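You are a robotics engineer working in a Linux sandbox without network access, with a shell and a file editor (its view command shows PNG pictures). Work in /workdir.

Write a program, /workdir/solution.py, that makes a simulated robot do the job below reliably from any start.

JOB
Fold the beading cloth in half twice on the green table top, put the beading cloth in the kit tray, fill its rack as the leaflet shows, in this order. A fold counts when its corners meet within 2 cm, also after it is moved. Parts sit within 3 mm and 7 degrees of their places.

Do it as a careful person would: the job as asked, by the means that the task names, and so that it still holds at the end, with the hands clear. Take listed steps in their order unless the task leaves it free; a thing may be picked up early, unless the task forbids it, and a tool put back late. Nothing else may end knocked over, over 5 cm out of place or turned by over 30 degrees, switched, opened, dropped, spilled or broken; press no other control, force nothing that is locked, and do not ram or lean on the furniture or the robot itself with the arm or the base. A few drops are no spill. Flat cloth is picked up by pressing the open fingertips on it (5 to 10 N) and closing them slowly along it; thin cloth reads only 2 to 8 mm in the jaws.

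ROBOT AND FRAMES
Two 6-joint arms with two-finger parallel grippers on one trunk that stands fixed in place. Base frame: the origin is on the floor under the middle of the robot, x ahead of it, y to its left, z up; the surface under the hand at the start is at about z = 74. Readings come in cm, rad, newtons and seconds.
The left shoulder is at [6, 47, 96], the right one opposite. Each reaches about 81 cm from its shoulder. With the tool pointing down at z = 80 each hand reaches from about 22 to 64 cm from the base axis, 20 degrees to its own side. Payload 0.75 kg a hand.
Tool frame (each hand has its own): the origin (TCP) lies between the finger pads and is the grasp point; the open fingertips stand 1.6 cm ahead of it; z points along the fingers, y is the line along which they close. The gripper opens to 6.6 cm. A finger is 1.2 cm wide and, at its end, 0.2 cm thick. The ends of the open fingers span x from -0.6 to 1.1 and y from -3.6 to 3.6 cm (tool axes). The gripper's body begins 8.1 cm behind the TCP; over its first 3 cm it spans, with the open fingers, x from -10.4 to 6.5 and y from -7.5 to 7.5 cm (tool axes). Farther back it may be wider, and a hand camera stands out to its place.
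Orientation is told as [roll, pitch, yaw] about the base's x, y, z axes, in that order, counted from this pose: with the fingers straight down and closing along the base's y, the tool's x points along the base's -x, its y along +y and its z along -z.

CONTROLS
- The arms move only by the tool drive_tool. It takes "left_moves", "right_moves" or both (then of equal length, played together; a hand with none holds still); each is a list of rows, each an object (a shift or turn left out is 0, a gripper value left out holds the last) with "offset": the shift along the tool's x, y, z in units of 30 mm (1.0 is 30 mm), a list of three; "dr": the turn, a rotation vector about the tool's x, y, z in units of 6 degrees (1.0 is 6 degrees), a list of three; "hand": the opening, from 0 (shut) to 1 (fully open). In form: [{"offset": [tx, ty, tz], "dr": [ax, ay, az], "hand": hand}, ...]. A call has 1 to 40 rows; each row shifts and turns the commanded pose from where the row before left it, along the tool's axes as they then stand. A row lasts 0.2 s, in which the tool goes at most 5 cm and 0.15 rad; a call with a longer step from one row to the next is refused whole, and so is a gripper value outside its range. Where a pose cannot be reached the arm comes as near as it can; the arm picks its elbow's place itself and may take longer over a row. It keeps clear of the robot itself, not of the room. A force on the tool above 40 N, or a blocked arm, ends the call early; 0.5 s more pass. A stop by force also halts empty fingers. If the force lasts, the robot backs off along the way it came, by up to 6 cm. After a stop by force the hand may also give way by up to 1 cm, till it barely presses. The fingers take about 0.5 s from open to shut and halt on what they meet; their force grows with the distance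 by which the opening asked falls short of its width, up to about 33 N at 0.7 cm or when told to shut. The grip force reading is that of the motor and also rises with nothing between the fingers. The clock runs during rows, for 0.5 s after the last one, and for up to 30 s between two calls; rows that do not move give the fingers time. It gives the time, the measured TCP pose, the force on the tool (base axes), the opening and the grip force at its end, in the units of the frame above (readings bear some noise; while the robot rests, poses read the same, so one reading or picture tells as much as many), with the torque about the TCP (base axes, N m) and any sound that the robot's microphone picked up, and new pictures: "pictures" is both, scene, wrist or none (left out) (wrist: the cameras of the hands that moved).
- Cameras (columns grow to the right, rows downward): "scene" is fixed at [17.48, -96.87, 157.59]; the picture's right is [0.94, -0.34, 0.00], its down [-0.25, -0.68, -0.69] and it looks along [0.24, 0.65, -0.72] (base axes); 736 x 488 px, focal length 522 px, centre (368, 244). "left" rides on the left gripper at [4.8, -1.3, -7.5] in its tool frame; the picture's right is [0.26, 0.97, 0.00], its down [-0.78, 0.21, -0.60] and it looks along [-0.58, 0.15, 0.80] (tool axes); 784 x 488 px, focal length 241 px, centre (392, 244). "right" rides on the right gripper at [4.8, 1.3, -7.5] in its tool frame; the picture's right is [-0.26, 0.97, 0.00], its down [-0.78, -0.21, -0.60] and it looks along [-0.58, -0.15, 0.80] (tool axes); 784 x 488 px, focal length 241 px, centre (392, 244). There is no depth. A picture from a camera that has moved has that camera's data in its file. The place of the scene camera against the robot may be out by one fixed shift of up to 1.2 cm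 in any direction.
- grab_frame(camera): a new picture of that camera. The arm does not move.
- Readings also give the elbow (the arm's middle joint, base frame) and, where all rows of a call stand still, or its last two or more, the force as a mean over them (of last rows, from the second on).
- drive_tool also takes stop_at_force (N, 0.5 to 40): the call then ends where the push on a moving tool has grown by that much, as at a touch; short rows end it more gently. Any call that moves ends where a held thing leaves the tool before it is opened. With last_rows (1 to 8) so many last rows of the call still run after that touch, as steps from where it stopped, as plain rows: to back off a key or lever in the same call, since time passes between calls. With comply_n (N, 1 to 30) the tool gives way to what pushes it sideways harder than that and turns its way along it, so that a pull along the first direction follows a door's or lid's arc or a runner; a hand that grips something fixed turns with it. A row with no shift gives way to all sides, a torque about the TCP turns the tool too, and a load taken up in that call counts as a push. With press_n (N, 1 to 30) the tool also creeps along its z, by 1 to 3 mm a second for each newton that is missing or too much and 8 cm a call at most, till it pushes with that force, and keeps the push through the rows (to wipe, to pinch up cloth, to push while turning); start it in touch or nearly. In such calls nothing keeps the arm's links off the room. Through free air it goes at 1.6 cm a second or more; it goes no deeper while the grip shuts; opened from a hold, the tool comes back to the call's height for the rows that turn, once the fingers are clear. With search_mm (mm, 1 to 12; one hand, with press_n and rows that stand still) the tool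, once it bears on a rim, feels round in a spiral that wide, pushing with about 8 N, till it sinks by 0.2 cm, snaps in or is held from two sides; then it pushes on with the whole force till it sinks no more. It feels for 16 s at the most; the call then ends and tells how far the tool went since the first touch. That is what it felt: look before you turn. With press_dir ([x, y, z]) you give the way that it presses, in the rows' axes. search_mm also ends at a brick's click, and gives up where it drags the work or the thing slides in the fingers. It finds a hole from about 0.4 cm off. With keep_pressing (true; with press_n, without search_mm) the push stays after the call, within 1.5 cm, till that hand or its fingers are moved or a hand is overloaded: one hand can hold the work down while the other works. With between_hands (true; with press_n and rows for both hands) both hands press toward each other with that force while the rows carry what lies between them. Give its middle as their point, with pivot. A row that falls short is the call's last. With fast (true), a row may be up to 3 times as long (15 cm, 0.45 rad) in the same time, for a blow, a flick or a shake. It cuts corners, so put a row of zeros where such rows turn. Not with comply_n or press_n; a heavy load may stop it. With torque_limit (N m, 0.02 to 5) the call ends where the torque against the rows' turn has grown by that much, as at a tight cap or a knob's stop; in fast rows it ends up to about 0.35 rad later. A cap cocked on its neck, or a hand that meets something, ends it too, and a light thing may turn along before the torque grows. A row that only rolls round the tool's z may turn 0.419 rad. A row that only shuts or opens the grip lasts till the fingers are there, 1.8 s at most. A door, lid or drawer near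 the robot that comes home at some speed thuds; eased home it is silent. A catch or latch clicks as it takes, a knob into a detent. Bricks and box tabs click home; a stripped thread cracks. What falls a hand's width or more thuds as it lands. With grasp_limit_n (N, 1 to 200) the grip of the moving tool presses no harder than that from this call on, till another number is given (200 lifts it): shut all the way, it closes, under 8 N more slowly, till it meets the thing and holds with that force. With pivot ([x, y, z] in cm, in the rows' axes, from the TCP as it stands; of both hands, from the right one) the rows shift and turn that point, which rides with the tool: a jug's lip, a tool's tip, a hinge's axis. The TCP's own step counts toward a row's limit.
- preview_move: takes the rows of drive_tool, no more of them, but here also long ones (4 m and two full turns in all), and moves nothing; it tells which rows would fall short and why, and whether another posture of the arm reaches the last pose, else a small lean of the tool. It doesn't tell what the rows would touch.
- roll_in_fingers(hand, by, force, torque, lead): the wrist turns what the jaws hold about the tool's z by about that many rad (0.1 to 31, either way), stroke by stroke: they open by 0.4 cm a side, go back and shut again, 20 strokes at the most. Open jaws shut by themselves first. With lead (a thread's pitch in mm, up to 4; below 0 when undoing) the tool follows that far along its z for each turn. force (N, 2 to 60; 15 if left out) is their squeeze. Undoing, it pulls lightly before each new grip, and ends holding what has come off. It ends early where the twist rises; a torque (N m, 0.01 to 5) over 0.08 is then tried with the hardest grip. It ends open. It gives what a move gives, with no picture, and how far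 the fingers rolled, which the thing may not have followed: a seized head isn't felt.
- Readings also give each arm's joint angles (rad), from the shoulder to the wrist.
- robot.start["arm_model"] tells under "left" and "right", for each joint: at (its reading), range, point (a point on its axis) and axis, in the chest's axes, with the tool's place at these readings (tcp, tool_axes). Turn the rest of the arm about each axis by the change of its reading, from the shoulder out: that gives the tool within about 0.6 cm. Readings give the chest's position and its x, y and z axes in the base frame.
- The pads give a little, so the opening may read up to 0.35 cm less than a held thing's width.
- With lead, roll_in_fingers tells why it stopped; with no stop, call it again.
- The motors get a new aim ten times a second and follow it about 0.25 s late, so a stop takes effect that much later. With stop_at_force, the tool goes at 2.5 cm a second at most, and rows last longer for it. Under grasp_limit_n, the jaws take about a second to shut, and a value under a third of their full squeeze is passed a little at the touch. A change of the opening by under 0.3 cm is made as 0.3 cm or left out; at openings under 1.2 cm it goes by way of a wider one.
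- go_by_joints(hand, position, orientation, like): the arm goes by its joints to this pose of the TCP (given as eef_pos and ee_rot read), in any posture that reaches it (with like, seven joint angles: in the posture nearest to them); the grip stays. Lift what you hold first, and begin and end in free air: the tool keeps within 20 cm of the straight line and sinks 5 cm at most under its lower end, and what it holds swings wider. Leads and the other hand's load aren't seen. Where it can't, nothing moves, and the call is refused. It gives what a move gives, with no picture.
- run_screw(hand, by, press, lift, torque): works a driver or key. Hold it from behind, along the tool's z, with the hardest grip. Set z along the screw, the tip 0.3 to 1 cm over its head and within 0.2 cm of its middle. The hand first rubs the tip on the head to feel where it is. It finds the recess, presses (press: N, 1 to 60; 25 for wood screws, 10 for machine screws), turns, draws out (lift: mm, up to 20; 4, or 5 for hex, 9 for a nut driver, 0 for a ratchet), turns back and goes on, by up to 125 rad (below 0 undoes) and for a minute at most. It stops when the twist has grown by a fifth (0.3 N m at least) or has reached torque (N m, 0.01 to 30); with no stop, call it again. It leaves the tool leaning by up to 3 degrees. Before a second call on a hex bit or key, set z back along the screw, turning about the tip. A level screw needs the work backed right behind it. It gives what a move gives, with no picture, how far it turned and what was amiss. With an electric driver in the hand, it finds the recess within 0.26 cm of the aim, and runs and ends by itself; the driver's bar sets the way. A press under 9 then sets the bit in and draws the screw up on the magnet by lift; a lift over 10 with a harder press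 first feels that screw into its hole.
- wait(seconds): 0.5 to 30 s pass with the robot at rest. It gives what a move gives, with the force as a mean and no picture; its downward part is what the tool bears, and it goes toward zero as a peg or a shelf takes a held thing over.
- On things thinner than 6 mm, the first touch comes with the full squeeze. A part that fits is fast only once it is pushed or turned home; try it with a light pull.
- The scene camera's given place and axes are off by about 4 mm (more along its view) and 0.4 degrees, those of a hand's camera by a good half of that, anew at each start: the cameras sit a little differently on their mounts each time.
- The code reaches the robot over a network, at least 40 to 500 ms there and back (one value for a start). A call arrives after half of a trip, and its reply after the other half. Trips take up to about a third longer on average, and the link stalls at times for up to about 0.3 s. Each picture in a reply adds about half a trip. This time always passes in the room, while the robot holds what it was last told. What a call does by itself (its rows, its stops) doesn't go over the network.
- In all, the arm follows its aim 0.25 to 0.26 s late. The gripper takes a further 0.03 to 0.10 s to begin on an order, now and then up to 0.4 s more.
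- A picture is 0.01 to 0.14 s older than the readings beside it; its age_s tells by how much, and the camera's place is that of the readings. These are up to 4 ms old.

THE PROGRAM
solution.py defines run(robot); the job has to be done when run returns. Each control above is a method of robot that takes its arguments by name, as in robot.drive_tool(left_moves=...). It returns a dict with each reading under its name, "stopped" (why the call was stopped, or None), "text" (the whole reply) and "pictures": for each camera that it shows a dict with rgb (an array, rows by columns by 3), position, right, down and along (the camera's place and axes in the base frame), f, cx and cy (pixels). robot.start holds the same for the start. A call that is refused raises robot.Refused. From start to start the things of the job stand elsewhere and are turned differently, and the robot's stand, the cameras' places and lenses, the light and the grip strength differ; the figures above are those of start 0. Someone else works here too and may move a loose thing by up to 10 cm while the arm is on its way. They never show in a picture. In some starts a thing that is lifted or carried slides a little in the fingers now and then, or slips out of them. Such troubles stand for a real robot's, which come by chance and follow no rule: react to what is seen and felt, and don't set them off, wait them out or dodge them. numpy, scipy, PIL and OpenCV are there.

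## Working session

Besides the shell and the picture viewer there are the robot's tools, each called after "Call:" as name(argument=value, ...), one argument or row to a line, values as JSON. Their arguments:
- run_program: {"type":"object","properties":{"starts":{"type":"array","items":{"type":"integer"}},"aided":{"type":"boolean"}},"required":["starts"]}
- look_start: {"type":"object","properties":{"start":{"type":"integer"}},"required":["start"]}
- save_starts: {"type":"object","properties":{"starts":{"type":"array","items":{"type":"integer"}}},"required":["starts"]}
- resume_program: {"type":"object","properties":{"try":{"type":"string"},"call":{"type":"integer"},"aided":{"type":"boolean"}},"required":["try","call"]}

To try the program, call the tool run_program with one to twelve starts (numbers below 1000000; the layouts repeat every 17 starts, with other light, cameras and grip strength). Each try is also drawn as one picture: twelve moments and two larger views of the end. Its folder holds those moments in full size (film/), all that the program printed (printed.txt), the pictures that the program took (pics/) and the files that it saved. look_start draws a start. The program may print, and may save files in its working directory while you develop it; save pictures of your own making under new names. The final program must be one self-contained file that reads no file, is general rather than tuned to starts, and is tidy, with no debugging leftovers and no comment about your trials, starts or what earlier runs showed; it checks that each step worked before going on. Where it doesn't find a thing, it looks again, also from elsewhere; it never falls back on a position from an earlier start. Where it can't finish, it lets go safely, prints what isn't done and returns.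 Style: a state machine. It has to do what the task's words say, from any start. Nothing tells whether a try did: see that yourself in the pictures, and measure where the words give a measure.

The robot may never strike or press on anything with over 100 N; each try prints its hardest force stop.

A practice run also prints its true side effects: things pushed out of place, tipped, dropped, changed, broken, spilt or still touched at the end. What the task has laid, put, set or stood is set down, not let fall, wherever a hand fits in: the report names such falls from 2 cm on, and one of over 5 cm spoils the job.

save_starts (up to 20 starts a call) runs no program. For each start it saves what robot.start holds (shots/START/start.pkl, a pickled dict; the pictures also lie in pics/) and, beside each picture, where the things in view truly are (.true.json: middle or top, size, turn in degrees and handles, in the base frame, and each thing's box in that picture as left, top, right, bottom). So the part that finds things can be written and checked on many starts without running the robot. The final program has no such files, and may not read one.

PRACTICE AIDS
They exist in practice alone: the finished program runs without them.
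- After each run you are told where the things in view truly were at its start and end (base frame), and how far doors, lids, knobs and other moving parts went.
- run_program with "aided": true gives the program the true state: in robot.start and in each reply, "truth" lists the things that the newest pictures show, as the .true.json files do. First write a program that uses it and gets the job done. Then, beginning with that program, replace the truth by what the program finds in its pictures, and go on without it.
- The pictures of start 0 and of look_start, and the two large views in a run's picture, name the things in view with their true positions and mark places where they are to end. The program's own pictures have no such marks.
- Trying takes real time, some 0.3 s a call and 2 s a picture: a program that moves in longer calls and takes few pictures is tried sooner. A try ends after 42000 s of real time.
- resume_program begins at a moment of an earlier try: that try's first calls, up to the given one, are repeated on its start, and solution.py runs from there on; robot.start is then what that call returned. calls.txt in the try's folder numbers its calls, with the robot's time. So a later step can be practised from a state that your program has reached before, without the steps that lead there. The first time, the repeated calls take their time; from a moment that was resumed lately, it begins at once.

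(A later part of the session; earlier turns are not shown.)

```bash
cd /workdir && wc -l src/*.py && cat build.py && cat src/h_handle.py
```

```text
   215 src/a_base.py
   163 src/b_view.py
   236 src/c_world.py
   181 src/d_rig.py
    87 src/e_cloth.py
   255 src/f_parts.py
   285 src/g_fold.py
   293 src/h_handle.py
   226 src/i_job.py
  1941 total
#!/usr/bin/env python3
import glob,sys,re
src=''.join(open(f).read() for f in sorted(glob.glob('/workdir/src/*.py')))
if sys.argv[1:]==['final']:
    src=''.join(l for l in src.splitlines(True) if not l.rstrip().endswith('#DBG'))
    src=re.sub(r'\n{4,}','\n\n\n',src).rstrip()+'\n'
elif sys.argv[1:]:
    src+='\n'+open(sys.argv[1]).read()
import os; os.system("rm -rf /workdir/vars/*")
compile(src,'solution.py','exec'); open('/workdir/solution.py','w').write(src)


def hand_points(opening):
    """Points all over the outside of a gripper, in the tool frame."""
    hulls = [place_finger(hull, opening, sign) for hull in FINGER_HULLS for sign in (1, -1)] + list(BODY_HULLS)
    points = np.vstack([np.linspace(hull[:, None], hull[None], 7).reshape(-1, 3) for hull in hulls])
    return np.unique(points.round(1), axis=0)


class Handler:
    """Finds the loose parts, picks them up, stands them on the table and seats them in the rack."""

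    CLEAR_Z = 84.0  # carried at this height, a part's foot passes over everything
    HOVER_Z = 84.0  # the TCP's height for a close look
    REACH = 58.0
    LOOKOUTS = (("left", 30, 30, 98), ("left", 42, 32, 98), ("left", 54, 32, 96), ("right", 30, -10, 96),
                ("left", 36, 48, 98), ("right", 44, -16, 96), ("right", 26, -36, 94), ("left", 22, 20, 96),
                ("left", 52, 50, 96), ("right", 44, -46, 96))

    def __init__(self, rig):
        self.rig, self.world = rig, rig.world
        self.known = {}  # the loose parts as last seen

    def note(self, view):
        """Remember the loose parts that a picture shows, and return them."""
        taken = self.world.filled | {part.name for part in self.rig.held.values() if part}
        found = find_parts(view, self.world, [name for name in SEATS if name not in taken])
        for name, part in found.items():
            old = self.known.get(name)
            if not old or part.range < max(old.range, 25) or norm(part.middle - old.middle) > 5:
                self.known[name] = part
        dbg("     found", *[f"{n} {p.middle[:2]} {'' if p.upright else 'LYING'} {p.score:.1f};" for n, p in found.items()])  #DBG
        return found

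    def search(self, name):
        """Look around until the part shows; returns whether it did."""
        for side, *spot in self.LOOKOUTS:
            if name in self.note(self.travel(side, np.array(spot, float), attitude(0), JAW)):
                return True
        return False

    def raised(self, side, p, R):
        """This pose, lifted until the hand and what it holds pass over everything."""
        part, body = self.rig.held[side], np.vstack(BODY_HULLS) @ R[2]
        ends = [R[2] @ part.at(z) - part.radius * norm((R @ part.axis)[:2]) for z in (0, part.height)] if part else []
        return at_height(p, max(p[2], self.CLEAR_Z - min(-TIP, *body, *ends))), R

    def hover(self, p, R):
        """The pose from which the fingers go straight ahead to this one."""
        return p + R[:, 2] * min((self.HOVER_Z - p[2]) / min(R[2, 2], -0.5), 0.0), R

    def travel(self, side, p, R, *jaw):
        """Go up, across and down to a pose while the other hand makes way; returns the view from there."""
        rig, other = self.rig, OTHER[side]
        up, over = self.raised(side, *rig.pose(side)), self.raised(side, p, R)
        shift, swing = over[0] - up[0], turn_between(up[1], R)
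        direct = all(wrist_is_easy(side, up[0] + t * shift, turn(t * swing) @ up[1]) for t in np.linspace(0.1, 0.9, 9))
        ways = {side: [up, up if direct else PARKED[side], (*over, *jaw), over, (p, R)]}
        if norm(rig.pose(other)[0] - PARKED[other][0]) > 6:
            ways[other] = [self.raised(other, *rig.pose(other))] * 2 + [PARKED[other]] * 3
        rig.move(ways, rest=1, pictures="wrist")
        rig.catch_up(side)
        return rig.view(side)

    def easiest(self, side, poses, opening, name):
        """Of these poses, the one that suits the arm and leaves the hand room; None where none will do."""
        others = [part for part in self.known.values() if part.name != name] + self.world.on_rack()
        hand, rated = hand_points(opening), []
        for p, R in poses:
            way = ((p, R), self.raised(side, p, R), self.raised(side, *self.hover(p, R)))
            if stretch(side, p, R) > self.REACH:
                continue
            if not all(stretch(side, *pose) < self.REACH + 1.5 and wrist_is_easy(side, *pose) for pose in way):
                continue
            points = p + hand @ R.T
            room = min([1.2] + [-part.depth_of(points).max() for part in others if norm(part.middle - p) < 18])
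            if room > 0.1 and (points[:, 2] - self.world.floor(points) > np.where(hand[:, 2] < -6.9, 0.7, -0.15)).all():
                twist = abs(wrap(heading(R[:, 1]) - np.pi / 2 - heading(p - shoulder(side))))
                rated.append((0.15 * twist + 1.5 * np.arccos(min(-R[2, 2], 1.0)) - room, p, R))
        return min(rated, key=lambda item: item[0])[1:] if rated else None

    @staticmethod
    def width(part):
        return 2 * part.radius + 2.2

    def grip(self, part, R):
        """Where the TCP goes to take a part: the fingertips stay above the ground, and above the rack later on."""
        sunk = max(RACK_Z - SEATS[part.name][1], 0.0)
        p = part.at(max(part.height - 1.7, 0.85 * sunk + 1.35)) - R @ PAD
        tips = p[2] + FINGER_EDGES[:, 0] @ R[2]
        return p + UP * max(0.0, float(self.world.floor(part.middle)) + 0.3 - tips.min())

    def best_grip(self, part, side, axes):
        pose = self.easiest(side, [(self.grip(part, R), R) for R in axes], self.width(part), part.name)
        return pose and (side, pose[1])

    def righting_grip(self, part):
        """A hand and its axes for taking a lying part at such a slant that it can be stood up, or None."""
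        axes = [attitude(heading(part.axis) + flip, lean, heading(-part.axis))
                for flip in (0, np.pi) for lean in np.radians(np.arange(34, 57, 4))]
        axes = [R for R in axes if ((self.grip(part, R) + np.vstack(BODY_HULLS) @ R.T - part.foot) @ part.axis).min() > 1.2]
        return self.best_grip(part, "right", axes) or self.best_grip(part, "left", axes)

    def plan(self, part):
        """The hand and the tool axes for taking a part, or None."""
        def axes(*leans):
            yaws = np.radians(np.arange(0, 360, 15)) if part.upright else heading(part.axis) + np.array([0, np.pi])
            return [attitude(yaw, lean, yaw) for yaw in yaws for lean in np.radians(leans)]

        return (not part.upright and self.righting_grip(part)
                or self.best_grip(part, "right", axes(0))
                or self.best_grip(part, "left", axes(0, 6, 12, 18, 24, 30, -12, -24))
                or self.best_grip(part, "right", axes(8, 16, 24, 32, -12, -24)))

    def straddle(self, side, part, R):
        """Bring the open fingers down around a part; returns it as seen from there, or None where it has gone."""
        rig = self.rig
        for _ in range(3):
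            p = self.grip(part, R)
            rig.settle({side: self.hover(p, R)}, within=0.3, tries=2, rise=1.8, pictures="wrist")
            if not is_at(part, rig.view(side)):
                return None
            view = rig.look({side: [(p, R)]}, step=2.0, rest=1)[side]
            seen, share = settled_on_edges(part.matched(view, (AHEAD, LEFT)), view)
            off = self.grip(seen, R) - rig.pose(side)[0]
            dbg("AT", part.name, side, off @ R, "%.2f" % share, "lean %.0f" % np.degrees(np.arccos(-R[2, 2])))  #DBG
            if share > 0.25 and (abs(at_height(off, 0.0) @ R) < [0.4, 0.6, 1.0]).all():
                return seen
            rig.move({side: [(self.hover(*rig.pose(side))[0] + UP, R)]}, step=2.0)
            if share > 0.25:
                part = seen
        return None

    def pick(self, name):
        """Take a known part; returns the hand that holds it, or None where that has to be tried anew."""
        rig, part = self.rig, self.known[name]
        plan = self.plan(part)
        if not plan:
            del self.known[name]
            return None
        side, R = plan
        seen = self.note(self.travel(side, *self.hover(self.grip(part, R), R), self.width(part))).get(name)
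        if not seen:
            del self.known[name]
            return None
        if norm(seen.middle - part.middle) > 2.5 or seen.axis @ part.axis < 0.98 or not self.best_grip(seen, side, [R]):
            return None
        seen = self.straddle(side, seen, R)
        if not seen:
            return None
        off = self.grip(seen, R) - rig.pose(side)[0]
        if off[2] < -0.3:
            rig.catch_up(side)
            rig.move({side: [(rig.pose(side)[0] + UP * 0.7 * off[2], R)]}, rest=1)
        held = seen.into(*rig.pose(side))
        rig.jaws(side, 0.0)
        del self.known[name]
        if abs(rig.opening(side) - (2 * part.radius - 0.2)) > 0.5:
            self.release(side, self.width(part))
            return None
        rig.held[side] = Part(name, held.foot * [1, 0, 1], held.axis * [1, 0, 1])  # the pads centre it
        rig.catch_up(side)
        return side

    def release(self, side, width=JAW - 0.3):
        """Open the jaws, lift the hand clear and return its view."""
        rig = self.rig
        rig.held[side] = None
        rig.jaws(side, width)
        p, R = rig.pose(side)
        rig.catch_up(side)
        rig.move({side: [(p + UP * 2, R), (at_height(p, max(p[2] + 4, self.HOVER_Z + 2)), R)]}, step=2.0, rest=1, pictures="wrist")
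        return rig.view(side)

    def placing(self, side, spot, yaw, upright=True):
        """The pose, with about this yaw, in which the held part stands, or lies, with its foot at a spot."""
        part, R = self.rig.held[side], self.rig.pose(side)[1]
        R = turn_onto(R @ part.axis, UP if upright else unit(at_height(R @ part.axis, 0.0))) @ R
        R = turn(UP * (yaw + np.pi / 2 - heading(R[:, 1]))) @ R
        return spot + UP * (0.0 if upright else part.radius) - R @ part.foot, R

    def sink(self, side, depth, force):
        """Press the held part down until it has sunk this deep or sinks no more."""
        goal = self.rig.pose(side)[0][2] - depth
        for _ in range(5):
            before = self.rig.pose(side)[0][2]
            self.rig.press({side: int(np.clip(5 * (before - goal) + 3, 5, 18))}, force)
            if self.rig.pose(side)[0][2] < goal + 0.15 or self.rig.pose(side)[0][2] > before - 0.15:
                break

    def clear_spots(self):
        """Free places on the table for a part from this hand, the best first; both hands' ground comes first."""
        spots = level_grid((24, -30), (56, 40), 2.0, TABLE_Z).reshape(-1, 3)
        free = self.world.on_table(spots, 5.0) & ~self.world.in_tray(spots, 7.0)
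        for part in self.known.values():
            free &= norm(spots - at_height(part.middle, TABLE_Z)) > 7.0
        spots = spots[free]
        far = np.max([norm((spots - shoulder(hand))[:, :2]) for hand in SIDES], axis=0)
        return spots[np.argsort(np.maximum(far, 55.0) + 0.05 * abs(spots[:, 0] - 38))]

    def resting_place(self, side):
        """A spot, a yaw, and whether the held part can stand there or has to be laid down for a better grip."""
        part = self.rig.held[side]
        for upright in (True, False):
            for spot in self.clear_spots()[:150:2]:
                poses = [self.placing(side, spot, yaw, upright) for yaw in np.radians(np.arange(0, 360, 15))]
                poses = [pose for pose in poses if upright or self.righting_grip(part.out_of(*pose))]
                pose = self.easiest(side, poses, JAW, part.name)
                if pose:
                    return spot, heading(pose[1][:, 1]) - np.pi / 2, upright
                if upright and part.axis[2] > -0.4:  # held across the fingers
                    break
        raise Trouble(f"there is no room to set down the {part.name}")

    def set_down(self, side):
        """Set the held part down on the table where the right hand reaches it."""
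        rig = self.rig
        spot, *how = self.resting_place(side)
        self.travel(side, *self.placing(side, spot + UP * 3.0, *how))
        rig.move({side: [self.placing(side, spot + UP * 0.8, *how)]}, step=1.5, rest=1)
        self.sink(side, rig.pose(side)[0][2] - self.placing(side, spot, *how)[0][2] + 0.1, 3)
        part = rig.held[side].out_of(*rig.pose(side))
        dbg("STOOD", part.name, part.foot, np.degrees(part.axis[:2]))  #DBG
        self.known[part.name] = Part(part.name, at_height(part.foot, TABLE_Z)) if part.upright else part
        self.note(self.release(side))

    def over_seat(self, z, aside=0.0):
        """The right hand's pose that holds its part upright over its place, with the camera on the rack's empty side."""
        tray, name = self.world.tray, self.rig.held["right"].name
        return self.placing("right", from_frame(tray, [RACK_X + aside, SEATS[name][0], z]), tray[2] + np.pi / 2)

    def miss(self):
        """How far the foot of the right hand's part is from its place."""
        part = self.rig.held["right"].out_of(*self.rig.pose("right"))
        return part.foot - self.world.seat(part.name).foot

    def line_up(self, z):
        """Bring the part's foot exactly over its place; returns False where it has slid in the fingers."""
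        for _ in range(4):
            self.rig.settle({"right": self.over_seat(z)}, tries=1, rise=1.7, pictures="wrist")
            if self.rig.view("right", refit=False).slid:
                return False
            dbg("OVER", self.miss(), np.degrees(self.rig.held["right"].out_of(*self.rig.pose("right")).axis[:2]))  #DBG
            if norm(self.miss()[:2]) < 0.09:
                break
        return True

    def over_rack(self):
        """Carry the right hand's part to its place; returns whether the tray is where it was."""
        self.world.doubt_tray(0.15)
        return self.travel("right", *self.over_seat(PIN_Z + 1.7, aside=2.2)).tray_share > 0.35

    def insert(self):
        """One try at pressing the right hand's part home; returns whether it is there."""
        rig = self.rig
        _, floor, entry = SEATS[rig.held["right"].name]
        if not self.line_up(entry + 0.8):
            return False
        self.sink("right", self.miss()[2], 4)
        dbg("PRESSED", rig.held["right"].name, self.miss(), "tips %.2f" % (rig.tip("right")[2] - RACK_Z))  #DBG
        if self.miss()[2] > entry - floor - 0.5:
            rig.press({"right": 3}, 5, search_mm=3)
            dbg("SEARCHED", self.miss(), rig.reply["text"][-200:].replace("\n", " "))  #DBG
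        if 0.5 < self.miss()[2] < entry - floor - 0.3:
            self.sink("right", self.miss()[2], 8)
            dbg("FORCED", self.miss())  #DBG
        self.world.doubt_tray(0.3)
        if self.miss()[2] < 0.5:
            return True
        p, R = rig.pose("right")
        rig.move({"right": [(p + UP * (entry + 2.5 - floor - self.miss()[2]), R)]}, step=1.5)
        return False

    def sits(self, name, view):
        """Whether a picture shows a part in its place."""
        seat = self.world.seat(name)
        for guess in (seat, seat.matched(view, (AHEAD, LEFT))):
            part, share = guess.fitted(view, (0.2, 0.2, 0.2, 0.03, 0.03, 0.002))
            votes, in_sight = part.match(view)
            dbg("SITS", name, part.foot - seat.foot, np.degrees(part.axis[:2]), "%.2f %.1f/%.1f" % (share, votes, in_sight))  #DBG
            if share > 0.25 and votes > -0.3 * in_sight and norm(part.middle - seat.middle) < 0.8:
                return True
        return False

    def view_of_rack(self):
        """The right hand's view of the whole rack."""
        tray = self.world.tray
        self.world.doubt_tray(0.3)
        return self.travel("right", from_frame(tray, [RACK_X + 0.5, 0.0, 90.0]), attitude(tray[2]), JAW)

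    def view_of_seat(self, name):
        """The right hand's close view of one place in the rack."""
        return self.travel("right", at_height(self.world.seat(name).foot, 87.0), attitude(self.world.tray[2] + np.pi / 2), JAW)
```

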